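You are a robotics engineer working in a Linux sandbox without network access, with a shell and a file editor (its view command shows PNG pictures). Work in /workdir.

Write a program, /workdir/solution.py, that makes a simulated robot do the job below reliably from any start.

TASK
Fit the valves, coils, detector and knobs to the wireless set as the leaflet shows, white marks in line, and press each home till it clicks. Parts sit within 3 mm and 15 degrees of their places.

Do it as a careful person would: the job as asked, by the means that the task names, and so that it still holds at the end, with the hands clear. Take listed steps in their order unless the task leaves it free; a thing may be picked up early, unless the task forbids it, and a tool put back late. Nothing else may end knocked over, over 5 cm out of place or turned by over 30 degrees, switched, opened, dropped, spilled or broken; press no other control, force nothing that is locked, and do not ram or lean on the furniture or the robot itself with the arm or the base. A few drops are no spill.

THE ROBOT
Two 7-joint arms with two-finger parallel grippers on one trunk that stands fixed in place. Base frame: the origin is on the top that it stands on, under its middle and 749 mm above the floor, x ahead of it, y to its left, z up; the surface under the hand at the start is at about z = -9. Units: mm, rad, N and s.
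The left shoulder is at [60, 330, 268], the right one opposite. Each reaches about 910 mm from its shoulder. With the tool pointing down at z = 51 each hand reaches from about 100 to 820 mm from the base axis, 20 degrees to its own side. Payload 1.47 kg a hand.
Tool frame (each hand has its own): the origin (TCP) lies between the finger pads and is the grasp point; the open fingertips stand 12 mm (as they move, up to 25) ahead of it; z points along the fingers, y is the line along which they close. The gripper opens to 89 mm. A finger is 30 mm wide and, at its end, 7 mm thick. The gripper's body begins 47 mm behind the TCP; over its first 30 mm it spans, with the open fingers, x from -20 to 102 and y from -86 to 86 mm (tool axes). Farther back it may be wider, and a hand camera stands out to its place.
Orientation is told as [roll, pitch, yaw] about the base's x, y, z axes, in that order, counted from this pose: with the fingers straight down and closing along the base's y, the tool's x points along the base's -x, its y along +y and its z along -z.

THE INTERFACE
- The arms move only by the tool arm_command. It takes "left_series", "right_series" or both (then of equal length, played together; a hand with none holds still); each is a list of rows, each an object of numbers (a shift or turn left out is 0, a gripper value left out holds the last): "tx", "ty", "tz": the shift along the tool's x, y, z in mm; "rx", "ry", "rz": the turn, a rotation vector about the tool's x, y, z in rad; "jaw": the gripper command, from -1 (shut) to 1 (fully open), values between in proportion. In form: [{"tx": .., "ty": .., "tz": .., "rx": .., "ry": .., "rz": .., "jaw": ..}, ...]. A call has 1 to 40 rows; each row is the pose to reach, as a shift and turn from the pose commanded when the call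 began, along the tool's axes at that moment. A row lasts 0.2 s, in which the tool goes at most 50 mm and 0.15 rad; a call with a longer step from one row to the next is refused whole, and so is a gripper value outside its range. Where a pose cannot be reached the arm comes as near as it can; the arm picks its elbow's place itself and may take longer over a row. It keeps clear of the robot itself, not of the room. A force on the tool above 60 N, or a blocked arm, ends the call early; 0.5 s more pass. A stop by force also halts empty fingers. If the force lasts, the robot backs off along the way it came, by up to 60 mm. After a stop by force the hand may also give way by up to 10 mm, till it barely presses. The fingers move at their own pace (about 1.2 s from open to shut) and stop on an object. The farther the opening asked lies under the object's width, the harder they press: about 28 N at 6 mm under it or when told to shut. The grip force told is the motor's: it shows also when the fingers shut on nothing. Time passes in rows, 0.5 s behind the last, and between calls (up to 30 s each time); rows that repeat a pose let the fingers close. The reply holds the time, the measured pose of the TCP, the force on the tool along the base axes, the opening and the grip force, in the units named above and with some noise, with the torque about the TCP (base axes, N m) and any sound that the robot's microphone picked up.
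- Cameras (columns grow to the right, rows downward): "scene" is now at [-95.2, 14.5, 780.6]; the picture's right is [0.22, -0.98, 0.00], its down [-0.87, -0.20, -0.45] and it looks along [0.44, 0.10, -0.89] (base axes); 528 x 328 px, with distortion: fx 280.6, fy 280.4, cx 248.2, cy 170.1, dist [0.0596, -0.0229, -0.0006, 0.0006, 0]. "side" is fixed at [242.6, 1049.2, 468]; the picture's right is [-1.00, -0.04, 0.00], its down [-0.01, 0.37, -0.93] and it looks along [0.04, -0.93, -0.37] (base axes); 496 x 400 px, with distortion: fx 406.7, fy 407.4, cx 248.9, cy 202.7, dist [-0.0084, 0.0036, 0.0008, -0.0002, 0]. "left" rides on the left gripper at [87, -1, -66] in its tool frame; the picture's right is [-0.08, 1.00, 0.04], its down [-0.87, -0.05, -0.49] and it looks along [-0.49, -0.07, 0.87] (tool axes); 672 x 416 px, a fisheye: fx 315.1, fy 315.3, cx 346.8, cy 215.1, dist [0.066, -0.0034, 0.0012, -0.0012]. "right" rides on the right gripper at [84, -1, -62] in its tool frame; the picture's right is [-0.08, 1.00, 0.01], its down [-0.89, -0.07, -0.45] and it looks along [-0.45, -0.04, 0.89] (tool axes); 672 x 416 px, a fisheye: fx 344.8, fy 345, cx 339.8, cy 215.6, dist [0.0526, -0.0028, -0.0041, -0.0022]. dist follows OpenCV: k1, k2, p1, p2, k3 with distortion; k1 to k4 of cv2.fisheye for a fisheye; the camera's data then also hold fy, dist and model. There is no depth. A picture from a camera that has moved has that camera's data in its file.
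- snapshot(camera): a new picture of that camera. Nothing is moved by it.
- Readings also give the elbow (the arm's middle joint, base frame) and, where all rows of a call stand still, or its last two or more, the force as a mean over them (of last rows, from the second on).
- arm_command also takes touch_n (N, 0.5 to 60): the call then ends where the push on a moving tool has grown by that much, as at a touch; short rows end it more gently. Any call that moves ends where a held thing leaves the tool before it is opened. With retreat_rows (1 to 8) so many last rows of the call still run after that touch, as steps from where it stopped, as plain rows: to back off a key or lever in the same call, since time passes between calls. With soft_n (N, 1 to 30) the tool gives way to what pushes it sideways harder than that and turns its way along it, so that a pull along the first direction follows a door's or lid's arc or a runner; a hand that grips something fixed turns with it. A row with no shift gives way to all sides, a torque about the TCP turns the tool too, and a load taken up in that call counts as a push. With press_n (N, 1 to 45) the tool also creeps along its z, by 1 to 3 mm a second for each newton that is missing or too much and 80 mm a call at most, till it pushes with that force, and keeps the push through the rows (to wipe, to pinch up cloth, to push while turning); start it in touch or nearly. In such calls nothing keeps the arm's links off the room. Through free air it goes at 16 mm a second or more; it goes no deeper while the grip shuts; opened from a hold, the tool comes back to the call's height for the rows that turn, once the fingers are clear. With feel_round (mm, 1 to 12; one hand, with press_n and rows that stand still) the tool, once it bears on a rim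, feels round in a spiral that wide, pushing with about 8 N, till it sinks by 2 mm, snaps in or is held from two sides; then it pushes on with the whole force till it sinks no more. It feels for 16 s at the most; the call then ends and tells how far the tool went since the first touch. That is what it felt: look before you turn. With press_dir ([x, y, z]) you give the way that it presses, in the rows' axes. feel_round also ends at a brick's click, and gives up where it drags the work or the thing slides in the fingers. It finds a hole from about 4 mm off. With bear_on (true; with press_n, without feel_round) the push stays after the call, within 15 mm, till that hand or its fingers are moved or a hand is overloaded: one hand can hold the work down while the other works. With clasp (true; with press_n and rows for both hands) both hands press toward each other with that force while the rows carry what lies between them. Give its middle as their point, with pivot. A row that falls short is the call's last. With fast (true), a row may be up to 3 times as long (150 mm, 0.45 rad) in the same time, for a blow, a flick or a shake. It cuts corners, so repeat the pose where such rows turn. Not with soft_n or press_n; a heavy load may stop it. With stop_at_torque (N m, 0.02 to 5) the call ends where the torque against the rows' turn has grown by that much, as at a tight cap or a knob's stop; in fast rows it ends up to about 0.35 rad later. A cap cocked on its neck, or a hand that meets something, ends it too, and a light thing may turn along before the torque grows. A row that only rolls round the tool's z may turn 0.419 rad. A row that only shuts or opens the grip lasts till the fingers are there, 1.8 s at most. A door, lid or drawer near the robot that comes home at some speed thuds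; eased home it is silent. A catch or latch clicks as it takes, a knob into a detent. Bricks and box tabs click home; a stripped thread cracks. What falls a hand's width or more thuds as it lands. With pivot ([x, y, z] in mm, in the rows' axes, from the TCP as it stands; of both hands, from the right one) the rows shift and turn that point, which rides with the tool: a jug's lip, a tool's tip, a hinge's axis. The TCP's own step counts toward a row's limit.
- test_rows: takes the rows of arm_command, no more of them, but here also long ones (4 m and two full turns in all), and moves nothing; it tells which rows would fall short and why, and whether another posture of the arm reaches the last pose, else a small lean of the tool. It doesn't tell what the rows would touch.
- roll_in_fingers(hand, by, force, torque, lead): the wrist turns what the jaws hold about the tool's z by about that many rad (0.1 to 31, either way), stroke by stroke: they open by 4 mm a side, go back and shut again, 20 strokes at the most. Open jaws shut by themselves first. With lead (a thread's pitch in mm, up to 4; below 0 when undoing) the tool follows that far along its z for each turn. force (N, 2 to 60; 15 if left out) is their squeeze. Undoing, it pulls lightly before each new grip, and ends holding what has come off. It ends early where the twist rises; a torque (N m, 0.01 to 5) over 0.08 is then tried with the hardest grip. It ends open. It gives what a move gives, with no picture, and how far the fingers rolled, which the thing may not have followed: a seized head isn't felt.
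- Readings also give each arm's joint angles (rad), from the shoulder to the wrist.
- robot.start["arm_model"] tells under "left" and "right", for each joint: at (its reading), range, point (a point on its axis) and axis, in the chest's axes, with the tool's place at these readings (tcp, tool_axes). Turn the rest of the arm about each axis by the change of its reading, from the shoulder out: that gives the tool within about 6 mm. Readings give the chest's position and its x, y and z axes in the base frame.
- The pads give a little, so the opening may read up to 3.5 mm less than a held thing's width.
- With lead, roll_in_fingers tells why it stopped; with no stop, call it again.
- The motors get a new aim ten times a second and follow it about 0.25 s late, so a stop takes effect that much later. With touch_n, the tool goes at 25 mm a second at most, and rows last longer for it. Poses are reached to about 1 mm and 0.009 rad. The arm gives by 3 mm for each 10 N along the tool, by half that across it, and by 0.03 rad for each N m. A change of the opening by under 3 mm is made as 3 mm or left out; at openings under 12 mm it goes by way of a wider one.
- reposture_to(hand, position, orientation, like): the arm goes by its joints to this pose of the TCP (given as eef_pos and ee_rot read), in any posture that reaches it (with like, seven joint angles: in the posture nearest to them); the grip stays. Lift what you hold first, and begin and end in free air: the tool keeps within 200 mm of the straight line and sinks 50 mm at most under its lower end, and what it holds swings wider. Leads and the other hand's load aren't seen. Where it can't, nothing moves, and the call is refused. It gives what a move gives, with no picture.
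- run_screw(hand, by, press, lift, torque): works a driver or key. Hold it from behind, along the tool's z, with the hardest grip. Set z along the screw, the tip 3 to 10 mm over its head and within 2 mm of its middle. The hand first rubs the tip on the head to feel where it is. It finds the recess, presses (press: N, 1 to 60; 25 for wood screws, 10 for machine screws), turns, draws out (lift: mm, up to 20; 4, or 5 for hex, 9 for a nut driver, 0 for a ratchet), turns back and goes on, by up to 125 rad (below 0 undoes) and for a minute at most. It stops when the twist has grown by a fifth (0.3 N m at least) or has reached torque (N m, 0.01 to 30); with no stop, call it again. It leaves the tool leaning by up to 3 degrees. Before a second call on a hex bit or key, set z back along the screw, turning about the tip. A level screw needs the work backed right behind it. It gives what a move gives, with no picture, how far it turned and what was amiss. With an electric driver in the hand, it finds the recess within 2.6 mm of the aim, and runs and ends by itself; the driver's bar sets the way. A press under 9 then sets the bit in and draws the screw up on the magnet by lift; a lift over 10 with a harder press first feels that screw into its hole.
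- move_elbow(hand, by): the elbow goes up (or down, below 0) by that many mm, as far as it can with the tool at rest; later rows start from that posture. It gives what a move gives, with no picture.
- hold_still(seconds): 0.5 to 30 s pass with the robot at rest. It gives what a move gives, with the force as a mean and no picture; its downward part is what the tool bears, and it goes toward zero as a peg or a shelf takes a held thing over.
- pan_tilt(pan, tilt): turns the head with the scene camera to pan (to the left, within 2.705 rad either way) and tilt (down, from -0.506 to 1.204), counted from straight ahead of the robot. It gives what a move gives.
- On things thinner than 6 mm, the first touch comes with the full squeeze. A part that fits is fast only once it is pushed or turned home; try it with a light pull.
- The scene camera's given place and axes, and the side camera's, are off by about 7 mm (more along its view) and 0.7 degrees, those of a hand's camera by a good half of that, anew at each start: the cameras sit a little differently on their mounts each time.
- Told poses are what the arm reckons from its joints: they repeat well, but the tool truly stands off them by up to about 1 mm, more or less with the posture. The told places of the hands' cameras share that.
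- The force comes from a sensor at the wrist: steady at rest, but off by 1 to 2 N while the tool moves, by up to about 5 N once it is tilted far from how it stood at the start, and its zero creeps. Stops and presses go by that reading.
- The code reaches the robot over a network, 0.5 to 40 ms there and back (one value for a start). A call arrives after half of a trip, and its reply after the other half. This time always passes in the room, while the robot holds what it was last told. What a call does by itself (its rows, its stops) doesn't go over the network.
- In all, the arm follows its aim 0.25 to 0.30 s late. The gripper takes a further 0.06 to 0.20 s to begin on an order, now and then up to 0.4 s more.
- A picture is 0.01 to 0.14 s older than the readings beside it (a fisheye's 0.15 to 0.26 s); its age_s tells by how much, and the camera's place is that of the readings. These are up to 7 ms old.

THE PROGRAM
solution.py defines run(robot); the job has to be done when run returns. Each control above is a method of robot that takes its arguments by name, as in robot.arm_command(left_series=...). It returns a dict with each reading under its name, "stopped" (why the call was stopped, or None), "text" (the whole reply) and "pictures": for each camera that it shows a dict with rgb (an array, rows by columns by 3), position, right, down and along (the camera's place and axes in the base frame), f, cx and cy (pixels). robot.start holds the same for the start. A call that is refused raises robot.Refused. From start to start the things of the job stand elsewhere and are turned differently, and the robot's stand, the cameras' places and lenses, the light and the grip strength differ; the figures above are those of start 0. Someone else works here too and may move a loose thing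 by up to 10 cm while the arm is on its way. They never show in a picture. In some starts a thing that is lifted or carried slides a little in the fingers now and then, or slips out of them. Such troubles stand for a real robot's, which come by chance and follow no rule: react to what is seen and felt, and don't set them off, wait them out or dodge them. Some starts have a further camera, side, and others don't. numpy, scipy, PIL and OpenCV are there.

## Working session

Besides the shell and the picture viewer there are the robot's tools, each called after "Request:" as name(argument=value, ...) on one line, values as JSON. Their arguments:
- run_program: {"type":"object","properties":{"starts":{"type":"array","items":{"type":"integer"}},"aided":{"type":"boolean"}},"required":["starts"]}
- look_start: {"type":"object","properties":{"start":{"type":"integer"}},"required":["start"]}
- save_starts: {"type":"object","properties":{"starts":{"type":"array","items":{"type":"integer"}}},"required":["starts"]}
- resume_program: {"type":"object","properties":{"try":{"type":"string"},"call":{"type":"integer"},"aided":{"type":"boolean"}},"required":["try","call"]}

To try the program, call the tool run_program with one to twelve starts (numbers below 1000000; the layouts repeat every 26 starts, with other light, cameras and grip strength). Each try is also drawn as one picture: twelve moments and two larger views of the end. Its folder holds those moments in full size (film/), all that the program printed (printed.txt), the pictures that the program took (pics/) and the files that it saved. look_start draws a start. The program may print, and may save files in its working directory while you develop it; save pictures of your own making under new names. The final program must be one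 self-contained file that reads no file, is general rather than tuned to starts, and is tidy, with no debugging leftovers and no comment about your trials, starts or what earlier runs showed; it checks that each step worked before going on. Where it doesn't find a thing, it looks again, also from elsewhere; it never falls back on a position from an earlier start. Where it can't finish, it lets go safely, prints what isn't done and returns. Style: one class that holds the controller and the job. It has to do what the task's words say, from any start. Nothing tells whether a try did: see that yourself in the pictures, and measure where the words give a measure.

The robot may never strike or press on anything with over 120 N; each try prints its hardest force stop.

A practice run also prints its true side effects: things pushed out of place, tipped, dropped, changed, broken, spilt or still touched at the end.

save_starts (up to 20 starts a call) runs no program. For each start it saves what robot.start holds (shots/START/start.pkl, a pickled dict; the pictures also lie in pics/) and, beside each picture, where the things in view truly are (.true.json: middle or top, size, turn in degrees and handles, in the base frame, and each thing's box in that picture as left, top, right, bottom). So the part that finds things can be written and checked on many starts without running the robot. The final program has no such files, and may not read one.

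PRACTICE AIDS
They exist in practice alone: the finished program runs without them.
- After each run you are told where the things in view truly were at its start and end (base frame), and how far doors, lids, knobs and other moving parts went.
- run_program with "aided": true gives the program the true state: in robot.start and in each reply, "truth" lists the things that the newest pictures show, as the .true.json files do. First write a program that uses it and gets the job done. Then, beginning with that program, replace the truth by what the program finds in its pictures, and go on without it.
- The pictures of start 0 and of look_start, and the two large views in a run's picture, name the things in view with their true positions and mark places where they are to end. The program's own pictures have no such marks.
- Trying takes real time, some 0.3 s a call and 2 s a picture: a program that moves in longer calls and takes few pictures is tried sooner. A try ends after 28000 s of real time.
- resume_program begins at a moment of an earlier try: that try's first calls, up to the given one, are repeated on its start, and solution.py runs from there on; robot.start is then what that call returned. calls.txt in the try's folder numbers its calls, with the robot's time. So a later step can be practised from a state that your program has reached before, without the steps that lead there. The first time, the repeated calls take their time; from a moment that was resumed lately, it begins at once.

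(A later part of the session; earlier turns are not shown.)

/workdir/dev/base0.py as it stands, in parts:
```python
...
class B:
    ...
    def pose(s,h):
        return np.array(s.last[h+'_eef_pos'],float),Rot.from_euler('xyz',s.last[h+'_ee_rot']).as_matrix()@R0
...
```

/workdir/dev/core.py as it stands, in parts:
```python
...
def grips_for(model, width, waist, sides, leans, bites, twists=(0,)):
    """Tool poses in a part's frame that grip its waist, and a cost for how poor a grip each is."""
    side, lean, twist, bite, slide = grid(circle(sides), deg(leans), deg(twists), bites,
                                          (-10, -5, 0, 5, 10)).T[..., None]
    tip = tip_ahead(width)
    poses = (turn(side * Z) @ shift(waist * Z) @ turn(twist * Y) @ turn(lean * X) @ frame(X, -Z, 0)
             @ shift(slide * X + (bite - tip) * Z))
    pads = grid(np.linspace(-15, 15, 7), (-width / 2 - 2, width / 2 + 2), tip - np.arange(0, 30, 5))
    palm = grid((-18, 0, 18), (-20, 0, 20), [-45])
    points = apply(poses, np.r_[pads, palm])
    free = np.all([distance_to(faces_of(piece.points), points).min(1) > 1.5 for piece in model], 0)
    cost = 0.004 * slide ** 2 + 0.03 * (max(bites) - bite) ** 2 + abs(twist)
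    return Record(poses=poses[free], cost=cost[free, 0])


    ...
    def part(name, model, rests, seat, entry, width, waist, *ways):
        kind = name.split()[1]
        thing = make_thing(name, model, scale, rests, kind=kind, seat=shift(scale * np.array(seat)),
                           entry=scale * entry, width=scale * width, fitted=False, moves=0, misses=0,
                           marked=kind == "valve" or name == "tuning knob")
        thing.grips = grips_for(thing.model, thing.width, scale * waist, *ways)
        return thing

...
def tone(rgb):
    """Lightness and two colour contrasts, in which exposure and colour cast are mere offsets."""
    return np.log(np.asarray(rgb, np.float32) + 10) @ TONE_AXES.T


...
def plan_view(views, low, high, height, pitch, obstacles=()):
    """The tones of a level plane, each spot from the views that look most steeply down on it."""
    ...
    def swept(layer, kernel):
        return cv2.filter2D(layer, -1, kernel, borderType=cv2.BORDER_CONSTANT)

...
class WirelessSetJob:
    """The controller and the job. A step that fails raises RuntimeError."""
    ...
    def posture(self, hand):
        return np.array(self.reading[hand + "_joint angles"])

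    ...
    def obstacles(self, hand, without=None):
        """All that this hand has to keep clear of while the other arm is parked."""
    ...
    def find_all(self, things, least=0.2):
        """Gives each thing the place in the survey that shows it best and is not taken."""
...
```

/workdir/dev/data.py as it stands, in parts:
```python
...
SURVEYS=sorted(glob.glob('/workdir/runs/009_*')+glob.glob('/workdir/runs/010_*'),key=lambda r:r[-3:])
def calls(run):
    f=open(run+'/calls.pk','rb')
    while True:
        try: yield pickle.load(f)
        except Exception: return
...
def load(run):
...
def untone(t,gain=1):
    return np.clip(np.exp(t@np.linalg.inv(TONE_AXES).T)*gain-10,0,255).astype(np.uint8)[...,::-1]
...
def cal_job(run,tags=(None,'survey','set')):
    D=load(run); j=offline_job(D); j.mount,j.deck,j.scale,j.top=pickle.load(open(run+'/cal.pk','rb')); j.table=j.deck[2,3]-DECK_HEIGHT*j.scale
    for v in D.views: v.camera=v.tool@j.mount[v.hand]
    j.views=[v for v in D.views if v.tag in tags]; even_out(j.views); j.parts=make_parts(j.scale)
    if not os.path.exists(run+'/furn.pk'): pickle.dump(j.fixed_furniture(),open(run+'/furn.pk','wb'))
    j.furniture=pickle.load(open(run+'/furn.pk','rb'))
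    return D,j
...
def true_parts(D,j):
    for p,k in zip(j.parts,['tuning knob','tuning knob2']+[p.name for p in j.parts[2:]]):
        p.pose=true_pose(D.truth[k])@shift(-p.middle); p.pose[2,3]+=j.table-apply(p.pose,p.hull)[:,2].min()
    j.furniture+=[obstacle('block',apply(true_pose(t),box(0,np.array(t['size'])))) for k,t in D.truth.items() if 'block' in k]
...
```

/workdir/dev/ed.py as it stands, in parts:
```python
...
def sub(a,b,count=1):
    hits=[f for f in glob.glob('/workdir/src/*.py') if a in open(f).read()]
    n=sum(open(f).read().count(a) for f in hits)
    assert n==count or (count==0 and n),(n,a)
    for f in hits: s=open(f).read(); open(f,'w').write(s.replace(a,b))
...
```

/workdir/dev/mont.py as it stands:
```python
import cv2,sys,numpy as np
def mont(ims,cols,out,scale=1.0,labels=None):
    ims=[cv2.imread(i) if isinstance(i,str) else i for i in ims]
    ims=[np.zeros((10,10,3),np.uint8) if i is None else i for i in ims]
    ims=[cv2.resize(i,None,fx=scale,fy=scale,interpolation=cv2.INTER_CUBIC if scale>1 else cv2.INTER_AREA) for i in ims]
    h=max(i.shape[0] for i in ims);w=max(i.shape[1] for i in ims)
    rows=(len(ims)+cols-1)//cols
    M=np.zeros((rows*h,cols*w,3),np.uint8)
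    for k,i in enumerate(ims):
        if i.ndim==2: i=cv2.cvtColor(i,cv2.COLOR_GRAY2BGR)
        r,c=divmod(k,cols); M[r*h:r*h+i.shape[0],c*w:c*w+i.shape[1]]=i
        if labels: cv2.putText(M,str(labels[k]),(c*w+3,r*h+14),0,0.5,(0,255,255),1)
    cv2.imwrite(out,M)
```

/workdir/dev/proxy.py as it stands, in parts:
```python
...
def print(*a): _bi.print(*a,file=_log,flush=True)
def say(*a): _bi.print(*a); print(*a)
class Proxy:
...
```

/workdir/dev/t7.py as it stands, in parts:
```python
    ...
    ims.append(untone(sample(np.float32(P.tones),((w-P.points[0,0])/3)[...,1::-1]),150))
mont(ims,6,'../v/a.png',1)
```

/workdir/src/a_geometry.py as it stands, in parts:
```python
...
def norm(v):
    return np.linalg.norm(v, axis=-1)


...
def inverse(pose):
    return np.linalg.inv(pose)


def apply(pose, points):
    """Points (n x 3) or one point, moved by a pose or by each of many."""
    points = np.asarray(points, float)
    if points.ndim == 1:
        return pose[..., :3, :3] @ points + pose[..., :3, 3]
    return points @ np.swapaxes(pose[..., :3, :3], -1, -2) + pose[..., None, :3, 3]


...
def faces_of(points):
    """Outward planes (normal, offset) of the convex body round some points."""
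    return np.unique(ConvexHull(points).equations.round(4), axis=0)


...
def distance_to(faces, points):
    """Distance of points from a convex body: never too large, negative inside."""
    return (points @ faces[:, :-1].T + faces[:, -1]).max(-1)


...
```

```bash
cd /workdir; cat src/g_plan.py src/h_job.py
```

```text
    # ------------------------------------------------------------ planning a transfer

    def grip_costs(self, hand, part, poses, grips, above):
        """Costs and postures (poses by grips) for holding a part at each pose by each grip."""
        tools = (poses[:, None] @ grips).reshape(-1, 4, 4)
        balls = hand_balls(part.width + 2 * PLAY, part.width, self.mount[hand])
        cost, postures = np.full(len(tools), np.inf), np.zeros((len(tools), 7))
        level = (abs(tools[:, 2, 1]) < 0.52) & (tools[:, 2, 2] < 0.1)
        cost[level], postures[level] = self.reach(hand, tools[level], balls, self.obstacles(hand, part), above, 1.5)
        cost += 12 * tools[:, 2, 1] ** 2
        return cost.reshape(len(poses), len(grips)), postures.reshape(len(poses), len(grips), 7)

    def seats(self, part):
        """The poses in which a part is rightly fitted."""
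        count = 1 if part.marked else 4 if part.kind == "knob" else 2
        return self.deck @ part.seat @ turn(np.outer(circle(count), Z))

    def seat_costs(self, hand, part, grips):
        """As grip_costs, for pressing a part home: best from straight above, with its mark in view."""
        cost, postures = self.grip_costs(hand, part, self.seats(part), grips, part.entry + LIFT)
        cost += 3.3 * np.clip(np.arccos(np.clip(-grips[:, 2, 2], -1, 1)) - 0.15, 0, 2)
        if part.kind == "valve":
            cost += 0.8 * (1 + grips[:, 1, 0])
        return cost, postures

    def room(self, part, points):
        """How far points lie from the table's edge and from everything but the part."""
        gaps = [distance_to(thing.faces, points) for thing in self.obstacles("left", part)]
        return np.min(gaps + [-40 - distance_to(self.top, points[..., :2])], 0)

    def free_spots(self, part, count=12):
        """Bare places on the table, near the part and its seat but spread out, and their costs."""
        known = np.concatenate([thing.points for thing in self.obstacles("left") if thing.low[2] < 30])
        places = self.plan.points[::8, ::8].reshape(-1, 3)
        mottled = np.uint8(~self.plan.seen | (norm(self.plan.tones) > 0.25))
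        bare = cv2.distanceTransform(1 - mottled, cv2.DIST_L2, 3)[::8, ::8].ravel() * self.plan.pitch
        among = 50 - distance_to(faces_of(known[:, :2]), places[:, :2])
        room = np.min([bare, among, self.room(part, places)], 0)
        detour = norm(places - part.pose[:3, 3]) + norm(places - self.seats(part)[0, :3, 3])
        cost = np.where(room > 45, detour / 500 + np.clip(110 - room, 0, 99) / 40, np.inf)
        spots, left = [], cost.copy()
        while len(spots) < count and np.isfinite(left.min()):
            spots.append(left.argmin())
            left[norm(places - places[spots[-1]]) < 90] = np.inf
        return places[spots] * (1, 1, 0) + self.table * Z, cost[spots]

    def stopovers(self, part):
        """Poses in which to put a part down on its way, each with the cost of going on from there."""
        spots, spot_cost = self.free_spots(part)
        grips, goals, costs = part.grips, [], []
        for rest in (poses[0] for poses in part.rests if apply(poses[0], part.hull)[:, 2].min() < 1):
            goals.append((shift(spots)[:, None] @ turn(np.outer(circle(8), Z)) @ rest).reshape(-1, 4, 4))
            onward = np.full(len(goals[-1]), 12.0)
            for hand in HANDS if rest[2, 2] > 0.9 or not part.marked else ():
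                tools = shift(self.table * Z) @ rest @ grips.poses
                balls = hand_balls(part.width + 2 * PLAY, part.width, self.mount[hand])
                fitting = np.isfinite(self.hand_cost(tools, balls, [], 1.5)) & (abs(tools[:, 2, 1]) < 0.1)
                seating = self.seat_costs(hand, part, grips.poses[fitting])[0].min(0) + grips.cost[fitting]
                few = varied(grips.poses[fitting], seating)
                taking = self.grip_costs(hand, part, goals[-1], grips.poses[fitting][few], LIFT)[0]
                onward = np.minimum(onward, (taking + seating[few]).min(1, initial=np.inf))
            if part.marked:
                onward = np.repeat(onward.reshape(-1, 8).mean(1), 8)
            costs.append(onward + np.repeat(spot_cost, 8) + 2 + 3 * part.moves)
        return np.concatenate(goals), np.concatenate(costs)

    def holds_on(self, part):
        """For each hand, the grips by which it can take a part (or holds it), their costs and postures."""
        if self.held:
            return [(self.held.hand, self.held.grip[None], np.zeros(1), self.posture(self.held.hand)[None])]
        found = []
        for hand in HANDS:
            (cost,), (postures,) = self.grip_costs(hand, part, part.pose[None], part.grips.poses, LIFT)
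            good = np.isfinite(cost)
            if good.any():
                found.append((hand, part.grips.poses[good], (cost + part.grips.cost)[good], postures[good]))
        return found

    def plan_transfer(self, part):
        """The best way to bring a part to its seat, or else to a spot from which that can be done."""
        def consider(hand, grips, taking, starts, goals, cost, postures, final):
            cost = cost + taking + 0.1 * abs(postures - starts).max(2)
            if cost.size:
                goal, grip = np.unravel_index(cost.argmin(), cost.shape)
                plans.append(Record(cost=cost.min(), hand=hand, grip=grips[grip], over_part=starts[grip],
                                    goal=goals[goal], over_goal=postures[goal, grip], final=final))
                plans[-1].dbg = round(np.degrees(np.arccos(-grips[grip][2, 2].clip(-1, 1)))), round(float(taking[grip]), 1)  # DEV

        holds, plans = self.holds_on(part), [Record(cost=np.inf)]
        if stands(part) or not part.marked:
            for hold in holds:
                cost, postures = self.seat_costs(hold[0], part, hold[1])
                consider(*hold, self.seats(part), cost + 3 * part.misses ** 2, postures, True)
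        if holds and min(plan.cost for plan in plans) > 6:
            goals, onward = self.stopovers(part)
            for hand, grips, taking, starts in holds:
                few = varied(grips, taking + np.clip(grips[:, 2, 2] + 0.7, 0, 1))
                cost, postures = self.grip_costs(hand, part, goals, grips[few], LIFT)
                cost += onward[:, None] + np.clip(grips[few, 2, 2] + 0.7, 0, 1)
                consider(hand, grips[few], taking[few], starts[few], goals, cost, postures, False)
        return min(plans, key=lambda plan: plan.cost)

    # ------------------------------------------------------------ handling a part

    def holds(self, hand, part):
        return abs(self.opening(hand) - part.width) < 4.5 and self.reading[hand + "_gripper_force"] > 8

    def take(self, part):
        """Finds a part and picks it up, or first drags it clear if it lies too close to something."""
        self.locate(part)
        if part.marked and stands(part):
            self.read_mark(part)
        plan = self.plan_transfer(part)
        keep(self, part)  # DEV
        if plan.cost > 18 + 9 * part.moves and self.drag(part):
            return
        if np.isinf(plan.cost):
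            raise RuntimeError("no hand can take it where it lies")
        print("PLAN", part.name, plan.hand, plan.final, round(plan.cost, 1), plan.dbg, part.pose[:3, 3], plan.goal[:3, 3])  # DEV
        hand = plan.hand
        self.set_jaw(hand, part.width + 2 * PLAY)
        self.travel(hand, plan.over_part)
        self.confirm(part, self.look(hand))
        tool = part.pose @ plan.grip
        self.move(hand, shift(40 * Z) @ tool, step=15)
        touched = self.move(hand, tool, step=8, touch_n=7)
        if apart(self.tool(hand), tool)[0] < 3.5:
            if touched:
                self.rise(hand, 1)
            self.set_jaw(hand, part.width - 9)
        if not self.holds(hand, part):
            self.mishaps.append((hand, plan.over_part))
            self.set_jaw(hand, part.width + 2 * PLAY)
            raise RuntimeError("the fingers missed it")
        grip = inverse(self.tool(hand)) @ part.pose
        grip[1, 3] = inverse(plan.grip)[1, 3]
        self.held = Record(hand=hand, part=part, grip=grip)
        self.rise(hand, LIFT, step=12)
        self.measure_grip(self.look(hand))

    def touch_top(self, part, point, move):
        """Sets the shut fingertips on a part so that they can go on by a move; gives the hand."""
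        tools, options = shift(point) @ fingertip_poses(), []
        for hand in HANDS:
            balls, obstacles = hand_balls(0, 0, self.mount[hand]), self.obstacles(hand, part)
            cost, postures = self.reach(hand, tools, balls, obstacles, LIFT)
            for share in 0.5, 1:
                cost = np.maximum(cost, self.reach(hand, shift(share * move) @ tools, balls, obstacles)[0])
            options += zip(cost + 15 * (1 + tools[:, 2, 2]), [hand] * len(tools), postures, tools)
        cost, hand, posture, tool = min(options, key=lambda option: option[0])
        if np.isinf(cost):
            return None
        self.travel(hand, posture)
        self.set_jaw(hand, 0)
        self.move(hand, shift(15 * Z) @ tool, step=8, touch_n=4)
        self.move(hand, shift(-6 * Z) @ tool, step=1.5, touch_n=3)
        return hand

    def drag(self, part):
        """Draws a part into the open with the fingertips on top of it; tells if that could be done."""
        hull, point = apply(part.pose, part.hull), apply(part.pose, 14 * Z)
        point[2] = hull[:, 2].max()
        moves = np.vstack([length * heading(circle(16)) for length in (30, 60, 90, 120)])
        swept = self.room(part, hull + np.linspace(0, moves, 9)[:, :, None]).min(2)
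        gain = np.minimum(swept[-1], 90) - swept[0] - 0.05 * norm(moves)
        gain[(swept.min(0) < np.minimum(swept[0], 4) - 2) | (point[2] > self.table + 55)] = -np.inf
        for best in np.argsort(-gain)[:min(np.isfinite(gain).sum(), 16)]:
            hand = self.touch_top(part, point, moves[best])
            if hand:
                say("drag", part.name, moves[best], gain[best])  # DEV
                self.move(hand, shift(moves[best]) @ self.aim[hand], step=4, press_n=5)
                self.rise(hand, LIFT)
                part.pose, part.moves = shift(moves[best]) @ part.pose, part.moves + 0.3
                return True
        return False

    def measure_grip(self, view):
        """Checks how the part lies in the fingers, and finds it anew if it has slid or swung in them."""
        held, part = self.held, self.held.part
        if not self.holds(held.hand, part):
            raise RuntimeError("it slipped out of the fingers")
        was = view.tool @ held.grip
        sight = frame(view.tool[:3, 1], apply(was, part.middle) - view.camera[:3, 3], 0)[:3, :3]
        pose, share = fit([view], part.model, was, (0.25, 0.5, 0.01, 0.001, 0.001, 0.002), (6, 4, 4), axes=sight)
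        first = share  # DEV
        if share < 0.7:
            pads, axes = (tip_ahead(part.width) - 8) * Z, view.tool[:3, :3]
            guesses = [view.tool @ shift((x, 0, z)) @ turn(swing * Y, pads) @ held.grip
                       for x, z, swing in grid((0, -5, 5), (0, -5, 5), (0, -0.25, 0.25))]
            slid = max((fit([view], part.model, guess, (1, 0.5, 1, 0.002, 0.03, 0.002), (12, 8, 5, 4), axes=axes)
                        for guess in guesses), key=lambda found: found[1] - 0.01 * apart(found[0], was)[0])
            if slid[1] > max(share + 0.22, 0.45):
                pose, share = slid
                say("slid", part.name, first, share, (inverse(view.tool) @ pose - held.grip)[:3, 3])  # DEV
        if part.marked and stands(part):
            angle, plainness = mark_angle([view], part, pose, self.scale)
            print("  mark in hand", np.degrees(angle), plainness)  # DEV
            if plainness > 0.3:
                pose = pose @ turn(angle * Z)
        print("grip", first, share, (inverse(view.tool) @ pose - held.grip)[:3, 3], np.degrees(rotation_of(inverse(view.tool) @ pose @ inverse(held.grip))), off(part, pose))  # DEV
        dump("grip", view, part, was, pose, self.deck, self.scale)  # DEV
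        held.grip = inverse(view.tool) @ pose

    def let_go(self, pose):
        """Opens the fingers on a part that now rests in a pose, and lifts them clear."""
        hand, part, self.held = self.held.hand, self.held.part, None
        part.pose = pose
        self.set_jaw(hand, part.width + 2 * PLAY)
        self.rise(hand, LIFT, step=12)

    def deliver(self, part):
        """Carries the held part to its seat, or to a spot from which it can be taken better."""
        plan = self.plan_transfer(part)
        if np.isinf(plan.cost):
            raise RuntimeError("there is no place to bring it to")
        print("GOAL", part.name, plan.final, round(plan.cost, 1), plan.goal[:3, 3])  # DEV
        self.travel(plan.hand, plan.over_goal)
        view = self.look(plan.hand)
        self.measure_grip(view)
        if plan.final:
            self.insert(part, plan.hand, self.follow_set(view) @ plan.goal)
        else:
            self.set_down(part, plan.hand, plan.goal)

    def set_down(self, part, hand, goal):
        tool = goal @ inverse(self.held.grip)
        if self.move(hand, shift(8 * Z) @ tool, step=8, touch_n=5):
            self.furniture.append(obstacle("block", box(goal[:3, 3], np.full(3, 40))))
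            raise RuntimeError("something lies where it was to be put down")
        self.move(hand, shift(-5 * Z) @ tool, step=1, touch_n=3)
        part.moves, part.misses = part.moves + 1, 0
        self.let_go(goal)

    def press(self, part, hand, home, hardest, idle):
        """Presses down ever harder, giving way sideways, till the part clicks or the fingers slide."""
        for _ in range(25):
            force = self.force(hand) - idle
            left = self.tool(hand)[2, 3] - home
            if part.fitted or left < -4 or force[2] > (hardest if left < 6 else 16):
                break
            if self.move(hand, shift(np.r_[0.15 * force[:2], -1.2]) @ self.aim[hand], rest=2):
                break
        say("PRESS", part.name, part.fitted, force, round(left, 1))  # DEV
        self.move(hand, self.tool(hand), step=4)
        return left

    def insert(self, part, hand, goal):
        """Lines the held part up over its seat, feels it in and presses it home."""
        self.move(hand, shift((part.entry + HOVER) * Z) @ goal @ inverse(self.held.grip), step=12)
        view, idle = self.look(hand), self.force(hand)
        self.measure_grip(view)
        goal = self.follow_set(view) @ goal
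        tool = goal @ inverse(self.held.grip)
        self.move(hand, shift((part.entry + 5) * Z) @ tool, step=4)
        self.move(hand, tool, step=1.5, touch_n=5)
        print("touched", self.tool(hand)[2, 3] - tool[2, 3], "of", part.entry)  # DEV
        if self.tool(hand)[2, 3] - tool[2, 3] > part.entry - 3.5:
            self.move(hand, self.aim[hand], rest=4, press_n=10, press_dir=(-tool[2, :3]).tolist(), feel_round=4)
        if self.press(part, hand, tool[2, 3], 44, idle) > 6 and not part.fitted:
            part.misses += 1
            raise RuntimeError("it did not find its way in")
        self.let_go(goal)

    def press_from_above(self, part):
        """Presses a part that sits in its seat but has not clicked, with the shut fingertips."""
        top = apply(part.pose, part.hull[:, 2].max() * Z)
        hand = self.touch_top(part, top, np.zeros(3))
        if not hand:
            raise RuntimeError("no hand can press it")
        fingertips = apply(self.tool(hand), grid((-15, 15), (-7, 7), [tip_ahead(0)]))[:, 2].min()
        left = self.press(part, hand, self.tool(hand)[2, 3] + top[2] - fingertips, 48, self.force(hand))
        self.rise(hand, LIFT)
        if not part.fitted:
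            part.pose = shift(left * Z) @ part.pose
            raise RuntimeError("it does not click")

    def back_off(self):
        """After a failed step: lifts a low hand, and gives up a part that has left the fingers."""
        if self.held and not self.holds(self.held.hand, self.held.part):
            under = self.tool(self.held.hand)[:3, 3] * (1, 1, 0) + self.table * Z
            self.let_go(shift(under) @ self.held.part.rests[0][0])
        for hand in HANDS:
            if self.tool(hand)[2, 3] < 180:
                self.rise(hand, 40, step=12)

    # ------------------------------------------------------------ the whole job

    def fit_part(self, part):
        """Takes one step after another with a part till it has clicked home."""
        for _ in range(16):
            if part.fitted:
                return
            try:
                if self.held:
                    self.deliver(self.held.part)
                elif part.pose is not None and apart(part.pose, self.deck @ part.seat)[0] < 6:
                    self.press_from_above(part)
                else:
                    self.take(part)
            except RuntimeError as trouble:
                say("TROUBLE", part.name, str(trouble)[:90])  # DEV
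                part.troubles = getattr(part, "troubles", 0) + 1  # DEV
                self.back_off()
                if part.troubles > 2 and not self.held: return  # DEV

    def run(self):
        self.take_stock()
        for part in self.parts:
            self.fit_part(part)
        for hand in HANDS:
            self.park(hand)


def run(robot):
    WirelessSetJob(robot).run()
```

```bash
cd /workdir/dev; for f in build.py ed.py proxy.py x_run.py data.py lg.sh t9.py t4b.py t4c.py; do echo "=== $f"; cat $f; done
```

```text
=== build.py
import sys,glob
core=''.join(open(f).read() for f in sorted(glob.glob('/workdir/src/*.py')))
open('/workdir/dev/core.py','w').write(core)
if len(sys.argv)>1:
    if sys.argv[1]=='final': out=''.join(l for l in core.splitlines(True) if not l.rstrip().endswith('# DEV'))
    else: out=core+''.join('\n'+open('/workdir/dev/'+f).read() for f in sys.argv[1:])
    open('/workdir/solution.py','w').write(out)
=== ed.py
import glob
def sub(a,b,count=1):
    hits=[f for f in glob.glob('/workdir/src/*.py') if a in open(f).read()]
    n=sum(open(f).read().count(a) for f in hits)
    assert n==count or (count==0 and n),(n,a)
    for f in hits: s=open(f).read(); open(f,'w').write(s.replace(a,b))
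def swap(name,text):
    """replace a whole def (function or method) by text"""
    import re
    ind='    ' if text.startswith('    ') or name.startswith('.') else ''; name=name.lstrip('.')
    for f in glob.glob('/workdir/src/*.py'):
        s=open(f).read(); m=re.search(r'^%sdef %s\(.*?(?=\n+(?:^%s\S|^\S|\Z))'%(ind,name,ind),s,re.S|re.M)
        if m:
            rest=s[m.end():]
            open(f,'w').write(s[:m.start()]+(text.rstrip('\n')+rest if text else rest.lstrip('\n'))); return
    raise KeyError(name)
=== proxy.py
import pickle as _pk, time as _tm, sys as _sys, builtins as _bi, traceback as _tb
np.set_printoptions(precision=2,suppress=True,linewidth=200)
_log=open('log.txt','w')
def print(*a): _bi.print(*a,file=_log,flush=True)
def say(*a): _bi.print(*a); print(*a)
class Proxy:
    def __init__(s,r,verbose=True):
        s._r=r; s.start=r.start; s.Refused=r.Refused; s._f=open('calls.pk','wb'); s.n=0; s.v=verbose; s.truth={}; s._put('start',{},r.start); s._cpu=_tm.process_time(); s.t0=_tm.time()
    def _put(s,n,kw,r):
        if isinstance(r,dict):
            for t in r.get('truth') or []:
                k=t['name']
                if k=='tuning knob' and k in s.truth and np.linalg.norm(np.subtract(s.truth[k]['centre'],t['centre']))>25: k+='2'
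                s.truth[k]=t
            r=dict(r); r['pictures']={c:dict(p,rgb=cv2.imencode('.png',p['rgb'])[1]) for c,p in r.get('pictures',{}).items()}
        _pk.dump((n,kw,r),s._f); s._f.flush()
    def __getattr__(s,n):
        def f(**kw):
            cpu=_tm.process_time()-s._cpu; s.n+=1
            names=[x.name for x in _tb.extract_stack()]; names=names[len(names)-names[::-1].index('run'):]
            who='/'.join([x for x in names if x not in('call','f','picture')][-3:])
            try: r=getattr(s._r,n)(**kw)
            except s.Refused as e:
                s._put(n,kw,str(e)); print(f'  #{s.n} {who} REFUSED {e}'); s._cpu=_tm.process_time(); raise
            s._put(n,kw,r)
            h=kw.get('hand') or ('left' if 'left_series' in kw else 'right' if 'right_series' in kw else s.__dict__.get('h','left')); s.h=h
            o={k:v for k,v in kw.items() if not k.endswith('series') and k not in('hand','position','orientation','like','press_dir')}
            if n=='test_rows':
                if 'short' in r['text']: print(f'  #{s.n} {who}',r['text'][:300])
            elif n=='snapshot': print(f'  #{s.n} {who} snap {kw["camera"]}'+(f' cpu {cpu:.1f}' if cpu>.5 else ''))
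            elif s.v:
                ex=[l for l in r['text'].splitlines() if not l.startswith(('left_','right_','time_s','chest','head pan','left joints','right joints'))]
                print(f"  #{s.n} {who} {h[0]} t{r['time_s']} p{r[h+'_eef_pos']} F{r[h+'_contact_force']} w{r[h+'_gripper_width']} g{r[h+'_gripper_force']} {o or ''} {' | '.join(ex)[:300]}"+(f' cpu {cpu:.1f}' if cpu>.5 else ''))
            s._cpu=_tm.process_time()
            return r
        return f
=== x_run.py
_dump=open('dump.pk','wb')
def dump(tag,view,part,*a): _pk.dump((tag,_P.n,view.hand,view.tool,view.camera,part.name,*a),_dump); _dump.flush()
def run(robot):
    global _P
    _P=Proxy(robot); j=WirelessSetJob(_P)
    try: j.run()
    except Exception: say(_tb.format_exc()[-900:])
    say('real',round(_tm.time()-_P.t0),'cpu',round(_tm.process_time()))
=== data.py
import pickle,glob,sys,time,os
from core import *
from mont import mont
np.set_printoptions(precision=2,suppress=True,linewidth=200)
SURVEYS=sorted(glob.glob('/workdir/runs/009_*')+glob.glob('/workdir/runs/010_*'),key=lambda r:r[-3:])
def calls(run):
    f=open(run+'/calls.pk','rb')
    while True:
        try: yield pickle.load(f)
        except Exception: return
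def tool_of(r,h):
    P=shift(r[h+'_eef_pos']); P[:3,:3]=Rotation.from_euler('xyz',r[h+'_ee_rot']).as_matrix(); return P@FINGERS_DOWN
def load(run):
    V=[];T={};mount={}
    for i,(n,kw,r) in enumerate(calls(run)):
        if n=='tag': V[-1].tag=r; continue
        if not isinstance(r,dict): continue
        if n=='start': start=r
        for t in r.get('truth') or []:
            k=t['name']
            if k=='tuning knob' and k in T and norm(np.subtract(T[k]['centre'],t['centre']))>25: k+='2'
            T[k]=t
        if 'left_eef_pos' in r: last=r
        if n=='snapshot' and kw['camera'] in HANDS:
            h=kw['camera']; p=dict(r['pictures'][h]); p['rgb']=cv2.imdecode(p['rgb'],1); t=tool_of(last,h)
            mount.setdefault(h,inverse(t)@camera_pose(p))
            v=make_view(p,h,camera_pose(p)@inverse(mount[h]),last[h+'_gripper_width'],mount[h]); v.tag=None; v.n=i; v.reading=last; V.append(v)
    return Record(views=V,truth=T,mount=mount,start=start)
def untone(t,gain=1):
    return np.clip(np.exp(t@np.linalg.inv(TONE_AXES).T)*gain-10,0,255).astype(np.uint8)[...,::-1]
def true_pose(t): return shift(t['centre'])@turn(deg(t['yaw'])*Z)@turn(deg(t['tilt'])*X)
def true_deck(T):
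    t=T['wireless set']; s=t['size'][0]/350
    return shift([*t['centre'][:2],t['foot_top_z'][0]+66.3*s])@turn(deg(t['yaw'])*Z),s
def overlay(v,items,z=2,crop=True,obstacles=(),reach=3):
    im=cv2.resize(np.clip(v.rgb,0,255).astype(np.uint8)[...,::-1],None,fx=z,fy=z,interpolation=cv2.INTER_CUBIC); U=[]
    for model,pose in items:
        e=edges(v,model,pose,reach,obstacles); u=project(v,e.points); U.append(u)
        for p,g,c in zip(u,e.gaps,e.clear): cv2.circle(im,tuple(np.round((p+.5)*z-.5).astype(int)),1,(0,255,0) if c>.5 and abs(g)<1.2 else (0,0,255),-1)
    U=np.concatenate(U[:1] if crop==1 else U)
    if crop and len(U):
        lo=np.maximum(U.min(0)-25,0).astype(int)*z; hi=(U.max(0)+25).astype(int)*z; im=im[lo[1]:hi[1],lo[0]:hi[0]]
    return im
def loadcal(run):
    D=load(run); D.mounts,D.deck,D.scale,D.top=pickle.load(open(run+'/cal.pk','rb'))
    for v in D.views: v.camera=v.tool@D.mounts[v.hand]
    D.survey=[v for v in D.views if v.tag=='survey']; even_out(D.survey); D.table=D.deck[2,3]-DECK_HEIGHT*D.scale
    return D
from multiprocessing import Pool
cv2.setNumThreads(1)
def offline_job(D):
    st=dict(D.start); R=Record(start=st,snapshot=lambda camera:st); j=WirelessSetJob(R); j.views=[v for v in D.views if v.tag=='survey']; return j
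def cal_job(run,tags=(None,'survey','set')):
    D=load(run); j=offline_job(D); j.mount,j.deck,j.scale,j.top=pickle.load(open(run+'/cal.pk','rb')); j.table=j.deck[2,3]-DECK_HEIGHT*j.scale
    for v in D.views: v.camera=v.tool@j.mount[v.hand]
    j.views=[v for v in D.views if v.tag in tags]; even_out(j.views); j.parts=make_parts(j.scale)
    if not os.path.exists(run+'/furn.pk'): pickle.dump(j.fixed_furniture(),open(run+'/furn.pk','wb'))
    j.furniture=pickle.load(open(run+'/furn.pk','rb'))
    return D,j
import core; core.say=print; core.dump=lambda *a:None
def true_parts(D,j):
    for p,k in zip(j.parts,['tuning knob','tuning knob2']+[p.name for p in j.parts[2:]]):
        p.pose=true_pose(D.truth[k])@shift(-p.middle); p.pose[2,3]+=j.table-apply(p.pose,p.hull)[:,2].min()
    j.furniture+=[obstacle('block',apply(true_pose(t),box(0,np.array(t['size'])))) for k,t in D.truth.items() if 'block' in k]
def dumps(run):
    f=open(run+'/dump.pk','rb')
    while True:
        try: yield pickle.load(f)
        except Exception: return
def rundir(s): return sorted(glob.glob(f'/workdir/runs/{s}' if '_' in str(s) else f'/workdir/runs/*_start{s}'))[-1]
=== lg.sh
#!/bin/bash
# usage: lg.sh run pattern before after [nth]
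f=$(ls -d /workdir/runs/*_start$1 | tail -1)/log.txt
n=$(grep -n -E "$2" $f | sed -n "${5:-1}p" | cut -d: -f1)
sed -n "$((n-$3)),$((n+$4))p" $f | sed -E 's/stops so far: [0-9]+, the hardest at [0-9]+ N( \|)?//; s/np.float64\(([-0-9]*\.[0-9]{0,2})[^)]*\)/\1/g; s/\{.seconds.: 0.5\}//; s/\(the readings.*//; s/([0-9]\.[0-9]{2})[0-9]+/\1/g; s/the force on the tool changed by as much.*/TOUCH/' | cut -c1-${W:-230}
=== t9.py
from data import *
def one(run):
    D,j=cal_job(run); j.find_all([]); true_parts(D,j); o=[]; t0=time.time()
    j.travel=j.set_jaw=j.move=j.rise=lambda *a,**k:None; core.say=lambda *a:None
    for p in j.parts:
        s=''
        for k in range(5):
            pl=j.plan_transfer(p)
            if pl.cost>18+9*p.moves and j.drag(p): s+=f'D{pl.cost:.0f}'.replace('inf',''); continue
            if np.isinf(pl.cost): s+='NONE'; break
            s+=f"{pl.hand[0]}{pl.cost:.0f}({pl.dbg[0]})"; p.pose=pl.goal; p.moves+=1
            if pl.final: break
        p.pose=j.seats(p)[0]; p.fitted=True; o.append(s)
    return run[-3:]+' '+' '.join(o).replace('(0)','')+f' t{time.time()-t0:.0f}'
for l in Pool(2).imap(one,[r for r in SURVEYS if len(sys.argv)<2 or r[-3:] in sys.argv]): print(l,flush=True)
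=== t4b.py
from data import *
def one(run):
    D,j=cal_job(run); t2=time.time()
    B=make_blocks(j.scale); j.find_all(B+j.parts); o=[]
    for p in B+j.parts[1:]:
        T=[np.array(t['centre']) for k,t in D.truth.items() if k.startswith(p.name)]
        if not T: o.append('?'); continue
        good=max([b for b,c,tk in p.dbg if min(norm(c-x) for x in T)<12]+[0]); bad=max([b for b,c,tk in p.dbg if min(norm(c-x) for x in T)>=12 and not tk]+[0])
        e=99 if p.pose is None else min(norm(apply(p.pose,p.middle)-x) for x in T)
        o.append(f"{good*100:.0f}/{bad*100:.0f}"+(f"[{p.name} {e:.0f}]" if e>4.5 else ''))
    return f"{run[-3:]} {' '.join(o)} t {time.time()-t2:.0f}"
for l in Pool(2).imap(one,[r for r in SURVEYS if len(sys.argv)<2 or r[-3:] in sys.argv]): print(l,flush=True)
=== t4c.py
from data import *
def one(run):
    D,j=cal_job(run); t2=time.time()
    j.find_all(j.parts[6:]); o=[]
    for p in j.parts[6:]:
        T=[np.array(t['centre']) for k,t in D.truth.items() if k.startswith(p.name)]
        good=max([b for b,c,tk in p.dbg if min(norm(c-x) for x in T)<12]+[0]); bad=max([b for b,c,tk in p.dbg if min(norm(c-x) for x in T)>=12]+[0])
        e=99 if p.pose is None else min(norm(apply(p.pose,p.middle)-x) for x in T)
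        o.append(f"{good*100:.0f}/{bad*100:.0f}"+(f"[{p.name} {e:.0f}]" if e>4.5 else ''))
    return f"{run[-3:]} {' '.join(o)}"
print(' | '.join(Pool(2).imap(one,[r for r in SURVEYS if len(sys.argv)<2 or r[-3:] in sys.argv])))
```

```bash
cd /workdir/dev; cat > /tmp/e1.py <<'EOF'
from ed import *
sub("""    free = np.all([distance_to(faces_of(piece.points), points).min(1) > 1.5 for piece in model], 0)""",
"""    bodies = [faces_of(piece.points) for piece in model if np.ptp(piece.points, axis=0).min() > 0]
    free = np.all([distance_to(faces, points).min(1) > 1.5 for faces in bodies], 0)""")
sub("""            return [(self.held.hand, self.held.grip[None], np.zeros(1), self.posture(self.held.hand)[None])]""",
"""            hand = self.held.hand
            return [(hand, inverse(self.held.grip)[None], np.zeros(1), self.posture(hand)[None])]""")
EOF
PYTHONPATH=. python3 /tmp/e1.py
cat > x_run.py <<'EOF'
_dump=open('dump.pk','wb')
def dump(tag,view,part,*a): _pk.dump((tag,_P.n,view.hand,view.tool,view.camera,part.name,*a),_dump); _dump.flush()
def keep(job,part):
    st={k:v for k,v in job.__dict__.items() if k in('aim','mount','told_mount','table','scale','deck','top','mishaps','furniture')}
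    st['reading']={k:v for k,v in job.reading.items() if k not in('pictures','truth')}
    st['parts']=[dict(pose=p.pose,fitted=p.fitted,moves=p.moves,misses=p.misses) for p in job.parts]
    _pk.dump(('keep',_P.n,[p is part for p in job.parts].index(True),st),_dump); _dump.flush()
def off(part,pose):
    T=[t for k,t in _P.truth.items() if k.startswith(part.name)]
    if not T: return ''
    m=apply(pose,part.middle); t=min(T,key=lambda t:norm(m-t['centre']))
    return f"OFF {m-t['centre']} yaw {(np.degrees(np.arctan2(pose[1,0],pose[0,0]))-t['yaw']+180)%360-180:.1f} tilt {t.get('tilt')}"
def run(robot):
    global _P
    _P=Proxy(robot); j=WirelessSetJob(_P)
    try: j.run()
    except Exception: say(_tb.format_exc()[-900:])
    say('real',round(_tm.time()-_P.t0),'cpu',round(_tm.process_time()))
EOF
sed -i "s/^import core; core.say=print; core.dump=lambda \*a:None/import core; core.say=print; core.dump=core.keep=core.off=lambda *a:None/" data.py
python3 build.py; time OMP_NUM_THREADS=1 timeout 560 python3 t9.py 2>&1 | tail -30
```

```text
104 l0 l0 r2(30) l7(90)l2(25) l8(45) l7(59) l5(25)r0 r6(90)r0 l8(90)r1 r5(90)r0 t15
105 l2(30) l0 l2(30) l4(25) l3(25) l6(55) l5(40)r0 r5(70)r0 r5(70)r0 D19r6(70)r0 t16
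106 l2(30) l0 r1(15) l3(25) l4(35) l11(70)l3(25) r6(90)l0 r4(40)l0 r6(90)r0 r5(70)l0 t15
108 l0 l0 l0 l9(120)l3(25) l7(90) l3(25) r7(90)l0 r4(55)l0 l5(70)l0 l10(25)l0 t17
109 l0 l0 r2(15) r3(35) l5(55) l3(35) l5(55)l0 l5(55)r0 r5(55)r0 r5(55)r0 t14
110 l0 r0 r0 r6(90) Dl5(55) l4(45) l6(70)l0 r5(55)l0 r4(55)r0 r5(55)r0 t14
111 l0 l0 l0 r8(90) l5(45) l3(25) r5(40)r0 r10(90)r0 l4(40)r0 r5(90)r0 t15
112 l0 l0 l0 l8(90)l3(25) l3(25) l3(25) r6(40)r0 Dr6(70)r0 l5(25)r1 l1(25) t12
113 l1(15) l0 l0 Dl3(25) l5(55) l4(25) r5(90)r0 r6(90)r0 r4(40)l0 l5(25)r0 t14
114 l2(15) r0 r0 r6(90) r5(55) l7(90)l2(25) r17(115)r8(70)r0 l5(90)r0 DDDDD NONE t25
115 r0 r1 l2(30) DDDDD r5(70) l8(55)l3(25) l3(40)r0 l4(70)r0 l4(70)r0 l4(90)l0 t18
116 r1(15) l0 l2(30) DDl11(90)l3(25) r9(35) l4(55) r4(25)r0 r4(40)r0 r7(90)r0 r9(25)l1 t14
117 l0 l0 r0 l10(120)l3(25) l3(25) l3(25) r9(70)r0 r5(55)r0 r10(90)r0 r12(90)r0 t14
118 l1(15) l0 r1(15) l9(90)l2(25) l5(55) l3(25) r5(90)r0 r6(90)r0 l5(70)l0 r5(40)r0 t15
119 r1(15) l2(30) l0 l8(90)l3(25) l3(25) l3(35) D19r11(70)r0 r5(40)l0 l5(55)r0 r5(40)l0 t15
120 l0 l0 r1(15) l6(25) l3(25) l4(45) r6(90)l0 Dl5(40)r0 r17(70)r7(55)l1 r4(25)l0 t15
121 r1(15) r0 l0 r4(25) r9(120)l2(25) Dr12(90)l2(25) r5(25)r0 r5(25)r0 r4(55)r0 r5(90)r1 t15
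122 l0 l0 l0 r8(120)l2(25) r5(55) l3(25) l8(90)r0 r5(40)r0 l7(90)r0 r6(90)r0 t15
123 l0 l1 r3(30) l13(90)r3(35) l7(70) l4(55) r5(40)l0 r4(40)l0 l4(40)l0 r5(25)r1 t14
124 l2(30) l0 l0 r8(90)r3(25) r3(25) l4(45) r4(40)r0 l4(55)l0 l6(70)r0 l4(45)r0 t15
125 r1(15) l1(15) l0(15) l3(25) r11(117)l2(25) l2(25) l4(55)r0 r5(25)r0 r6(55)l0 r5(40)l0 t14
126 r0 r1(15) l0 l3(25) r5(55) r3(25) r6(90)r0 r5(55)r0 r5(55)l0 r13(90)r0 t14
127 l0 l0 r1(15) r8(90)l3(25) r5(55) l10(90)r3(25) l6(90)r0 r4(40)l0 r5(40)r0 r4(40)l0 t15
129 l0 l0 r1(15) l11(120)r3(25) r7(90)r2(25) l3(35) r4(40)r0 r9(90)r0 r5(55)l0 l17(115)l12(40)l0 t15
real	4m16.547s
user	7m43.801s
sys	0m29.199s
```

View /workdir/start0/pics/000_scene.png

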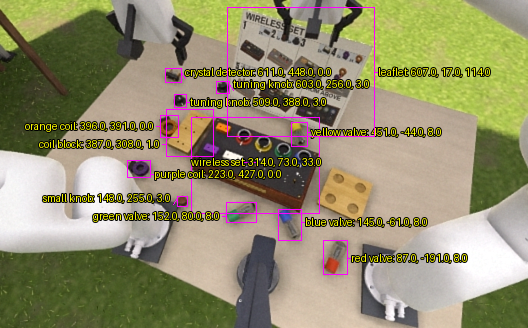

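```bash
cd /workdir/dev; cat > t17.py <<'EOF'
from data import *
ims=[]
for s in sys.argv[1:]:
    run=[r for r in SURVEYS if r.endswith(s)][0]
    D,j=cal_job(run); j.find_all([]); true_parts(D,j)
    pl=plan_view(j.views,(-60,-700),(900,700),j.table+10,2)
    im=np.ascontiguousarray(untone(pl.tones+tone([150,150,150]))[::-1,::-1])
    def px(p): return tuple(int(v) for v in ((700-p[1])/2,(900-p[0])/2))
    for o in j.obstacles('left'):
        cv2.polylines(im,[cv2.convexHull(np.array([px(p) for p in o.points]))],True,(0,255,255),1)
    for p in j.parts: cv2.putText(im,p.name[:8],px(p.pose[:3,3]),0,.4,(0,0,255))
    ims.append(im)
cv2.imwrite('../v/a.png',np.hstack(ims))
EOF
OMP_NUM_THREADS=1 python3 t17.py 114 115; python3 build.py proxy.py x_run.py
```

```text
(no output)
```

View /workdir/v/a.png

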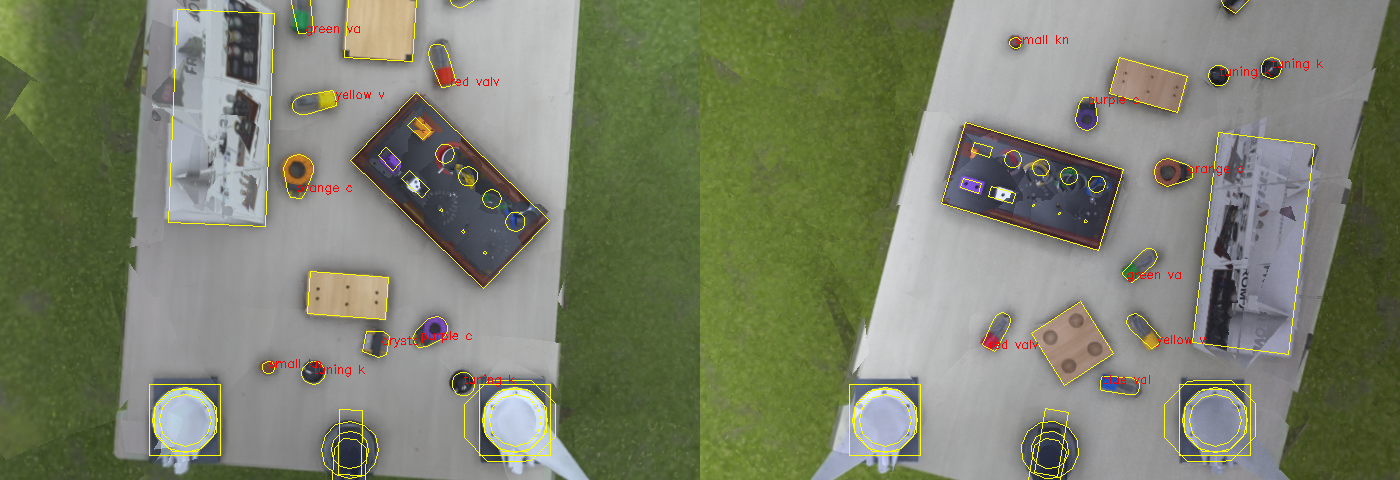

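```bash
cd /workdir/dev; cat > /tmp/a.py <<'EOF'
from data import *
for run in SURVEYS:
    T={}
    for n,kw,r in calls(run):
        if isinstance(r,dict):
            for t in r.get('truth') or []: T[(t['name'],round(t['centre'][0]/10))]=t
    o=[]
    for k,t in T.items():
        if any(w in k[0] for w in('valve','knob','coil','detec')) and 'block' not in k[0]:
            d=min(norm(np.array(t['centre'][:2])-(60,y)) for y in(330,-330))
            if d>700: o.append(f"{k[0]} {t['centre']} yaw {t['yaw']} d{d:.0f}")
    print(run[-3:],o)
EOF
PYTHONPATH=. python3 /tmp/a.py
```

```text
Traceback (most recent call last):
  File "/tmp/a.py", line 1, in <module>
    from data import *
  File "/workdir/dev/data.py", line 2, in <module>
    from core import *
  File "/workdir/dev/core.py", line 11, in <module>
    import cv2
ModuleNotFoundError: No module named 'cv2'
```

```bash
cd /workdir/dev; echo $PYTHONPATH; cp /tmp/a.py tmp.py; python3 tmp.py
```

```text
104 []
105 []
106 []
108 []
109 []
110 []
111 []
112 []
113 []
114 ['green valve [878.0, 95.0, 11.0] yaw 99.0 d851', 'red valve [770.0, -184.0, 11.0] yaw 110.0 d725', 'blue valve [917.0, -240.0, 11.0] yaw -145.0 d862']
115 ['crystal detector [900.0, -369.0, 7.0] yaw -44.0 d841', 'small knob [814.0, 69.0, 10.0] yaw 99.0 d798', 'tuning knob [764.0, -443.0, 10.0] yaw 43.0 d713']
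116 []
117 []
118 []
119 []
120 []
121 []
122 []
123 []
124 []
125 []
126 []
127 []
129 []
```

```bash
cd /workdir/dev; cat > tmp.py <<'EOF'
from ed import *
sub("""        gain = np.minimum(swept[-1], 90) - swept[0] - 0.05 * norm(moves)
""","""        stretch = np.min([norm(point + moves - arm.points[0]) for arm in self.arms.values()], 0)
        gain = np.minimum(swept[-1], 90) - np.maximum(stretch, 720) - 0.05 * norm(moves)
""")
EOF
python3 tmp.py; python3 build.py proxy.py x_run.py; OMP_NUM_THREADS=1 timeout 560 python3 t9.py 114 115
cat > tmp.py <<'EOF'
from data import *
D,j=cal_job(SURVEYS[0]); a=j.arms['left']; print(a.points, norm(np.diff(a.points,axis=0)), a.limits)
EOF
python3 tmp.py
```

```text
114 l2(15) r0 r0 r6(90) r5(55) l7(90)l2(25) r17(115)r8(70)r0 l5(90)r0 Dl18(115)l8(40)r0 NONE t21
115 r0 r1 l2(30) Dr8(90) r5(70) l8(55)l3(25) l3(40)r0 l4(70)r0 l4(70)r0 l4(90)l0 t16
[[ 60.  330.1 268. ]
 [ 60.  330.1 268. ]
 [  8.5 266.1 549.3]
 [ 55.6 285.2 562.3]
 [371.3 432.8 518.6]
 [371.3 432.8 518.6]
 [439.  467.1 421.6]
 [438.9 467.2 271.8]] [  0.   293.05  52.46 351.23   0.   123.16 149.8 ] [[-3.05 -2.02 -3.05 -0.05 -3.05 -1.66 -3.05]
 [ 3.05  2.06  3.05  3.16  3.05  3.11  3.05]]
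```

```bash
cd /workdir; ls shots; cat dev/truth_dump.py | head -30; ls shots/10 shots/10/pics; cd dev; cat > tmp.py <<'EOF'
from data import *
import json
for s,r in ((10,'114'),(11,'115')):
    T={}
    for f in glob.glob(f'../shots/{s}/pics/*.true.json'):
        d=json.load(open(f)); 
        for t in (d if isinstance(d,list) else d.get('things',d)): T[(t['name'],round(t['centre'][0]/10))]=t
    print(s,sorted((k[0],t['centre'],t['yaw']) for k,t in T.items()))
    D=load([x for x in SURVEYS if x.endswith(r)][0]); print(r,sorted((k,t['centre'],t['yaw']) for k,t in D.truth.items()))
EOF
python3 tmp.py
```

```text
0
1
10
1015
11
12
13
14
15
16
17
18
19
2
20
21
22
23
24
25
26
27
3
34
4
42
49
5
6
7
8
9
import json,glob,sys
def things(s):
    out={}
    for f in glob.glob(f'/workdir/shots/{s}/pics/*.true.json'):
        for t in json.load(open(f))['things']:
            out[(t['name'],tuple(t['centre']))]=t
    return list(out.values())
if __name__=='__main__':
  for s in map(int,sys.argv[1:]):
    print('start',s)
    for t in sorted(things(s),key=lambda t:t['name']):
        print('  ',t['name'],t['centre'],t['size'],t['yaw'],t['tilt'],t['foot_top_z'],{k:v for k,v in t.items() if k not in('name','centre','size','yaw','tilt','foot_top_z','box')})
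shots/10:
pics
start.pkl

shots/10/pics:
000_left.json
000_left.png
000_left.true.json
000_right.json
000_right.png
000_right.true.json
000_scene.json
000_scene.png
000_scene.true.json
000_side.json
000_side.png
000_side.true.json
10 [('blue valve', [913.0, -238.0, 11.0], -147.0), ('coil block', [309.0, 4.0, 4.0], -4.0), ('crystal detector', [213.0, -52.0, 3.0], 170.0), ('green valve', [879.0, 99.0, 11.0], 97.0), ('leaflet', [668.0, 259.0, 128.0], -2.0), ('orange coil', [546.0, 104.0, 3.0], 85.0), ('purple coil', [235.0, -162.0, 3.0], 35.0), ('red valve', [769.0, -182.0, 11.0], 110.0), ('small knob', [165.0, 163.0, 6.0], 7.0), ('tuning knob', [132.0, -227.0, 6.0], 58.0), ('tuning knob', [154.0, 73.0, 6.0], -21.0), ('wireless set', [518.0, -201.0, 37.0], -134.0), ('yellow valve', [696.0, 76.0, 11.0], -163.0)]
114 [('blue valve', [917.0, -240.0, 11.0], -145.0), ('coil block', [309.0, 4.0, 4.0], -4.0), ('crystal detector', [213.0, -52.0, 3.0], 170.0), ('green valve', [878.0, 95.0, 11.0], 99.0), ('leaflet', [668.0, 259.0, 128.0], -2.0), ('orange coil', [547.0, 104.0, 3.0], 85.0), ('purple coil', [235.0, -161.0, 3.0], 35.0), ('red valve', [770.0, -184.0, 11.0], 110.0), ('small knob', [165.0, 163.0, 6.0], 7.0), ('tuning knob', [132.0, -227.0, 6.0], 58.0), ('tuning knob2', [154.0, 73.0, 6.0], -21.0), ('valve block', [847.0, -61.0, 0.0], -4.0), ('wireless set', [518.0, -201.0, 37.0], -134.0), ('yellow valve', [694.0, 72.0, 11.0], -167.0)]
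11 [('blue valve', [129.0, -140.0, 14.0], -6.0), ('crystal detector', [900.0, -369.0, 7.0], -44.0), ('green valve', [373.0, -182.0, 14.0], 45.0), ('leaflet', [407.0, -412.0, 134.0], 173.0), ('orange coil', [555.0, -246.0, 7.0], 179.0), ('purple coil', [673.0, -74.0, 7.0], -93.0), ('red valve', [237.0, 105.0, 14.0], 63.0), ('small knob', [814.0, 69.0, 10.0], 99.0), ('tuning knob', [749.0, -338.0, 10.0], -23.0), ('tuning knob', [764.0, -443.0, 10.0], 43.0), ('valve block', [213.0, -45.0, 4.0], 123.0), ('wireless set', [528.0, 36.0, 37.0], -107.0), ('yellow valve', [240.0, -187.0, 14.0], 135.0)]
115 [('blue valve', [129.0, -141.0, 14.0], -6.0), ('coil block', [730.0, -197.0, 8.0], 164.0), ('crystal detector', [900.0, -369.0, 7.0], -44.0), ('green valve', [371.0, -182.0, 14.0], 44.0), ('leaflet', [407.0, -412.0, 134.0], 173.0), ('orange coil', [555.0, -247.0, 7.0], 179.0), ('purple coil', [672.0, -74.0, 7.0], -93.0), ('red valve', [238.0, 105.0, 14.0], 63.0), ('small knob', [814.0, 69.0, 10.0], 99.0), ('tuning knob', [749.0, -338.0, 10.0], -23.0), ('tuning knob2', [764.0, -443.0, 10.0], 43.0), ('valve block', [213.0, -45.0, 4.0], 123.0), ('wireless set', [528.0, 36.0, 37.0], -107.0), ('yellow valve', [240.0, -186.0, 14.0], 135.0)]
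```

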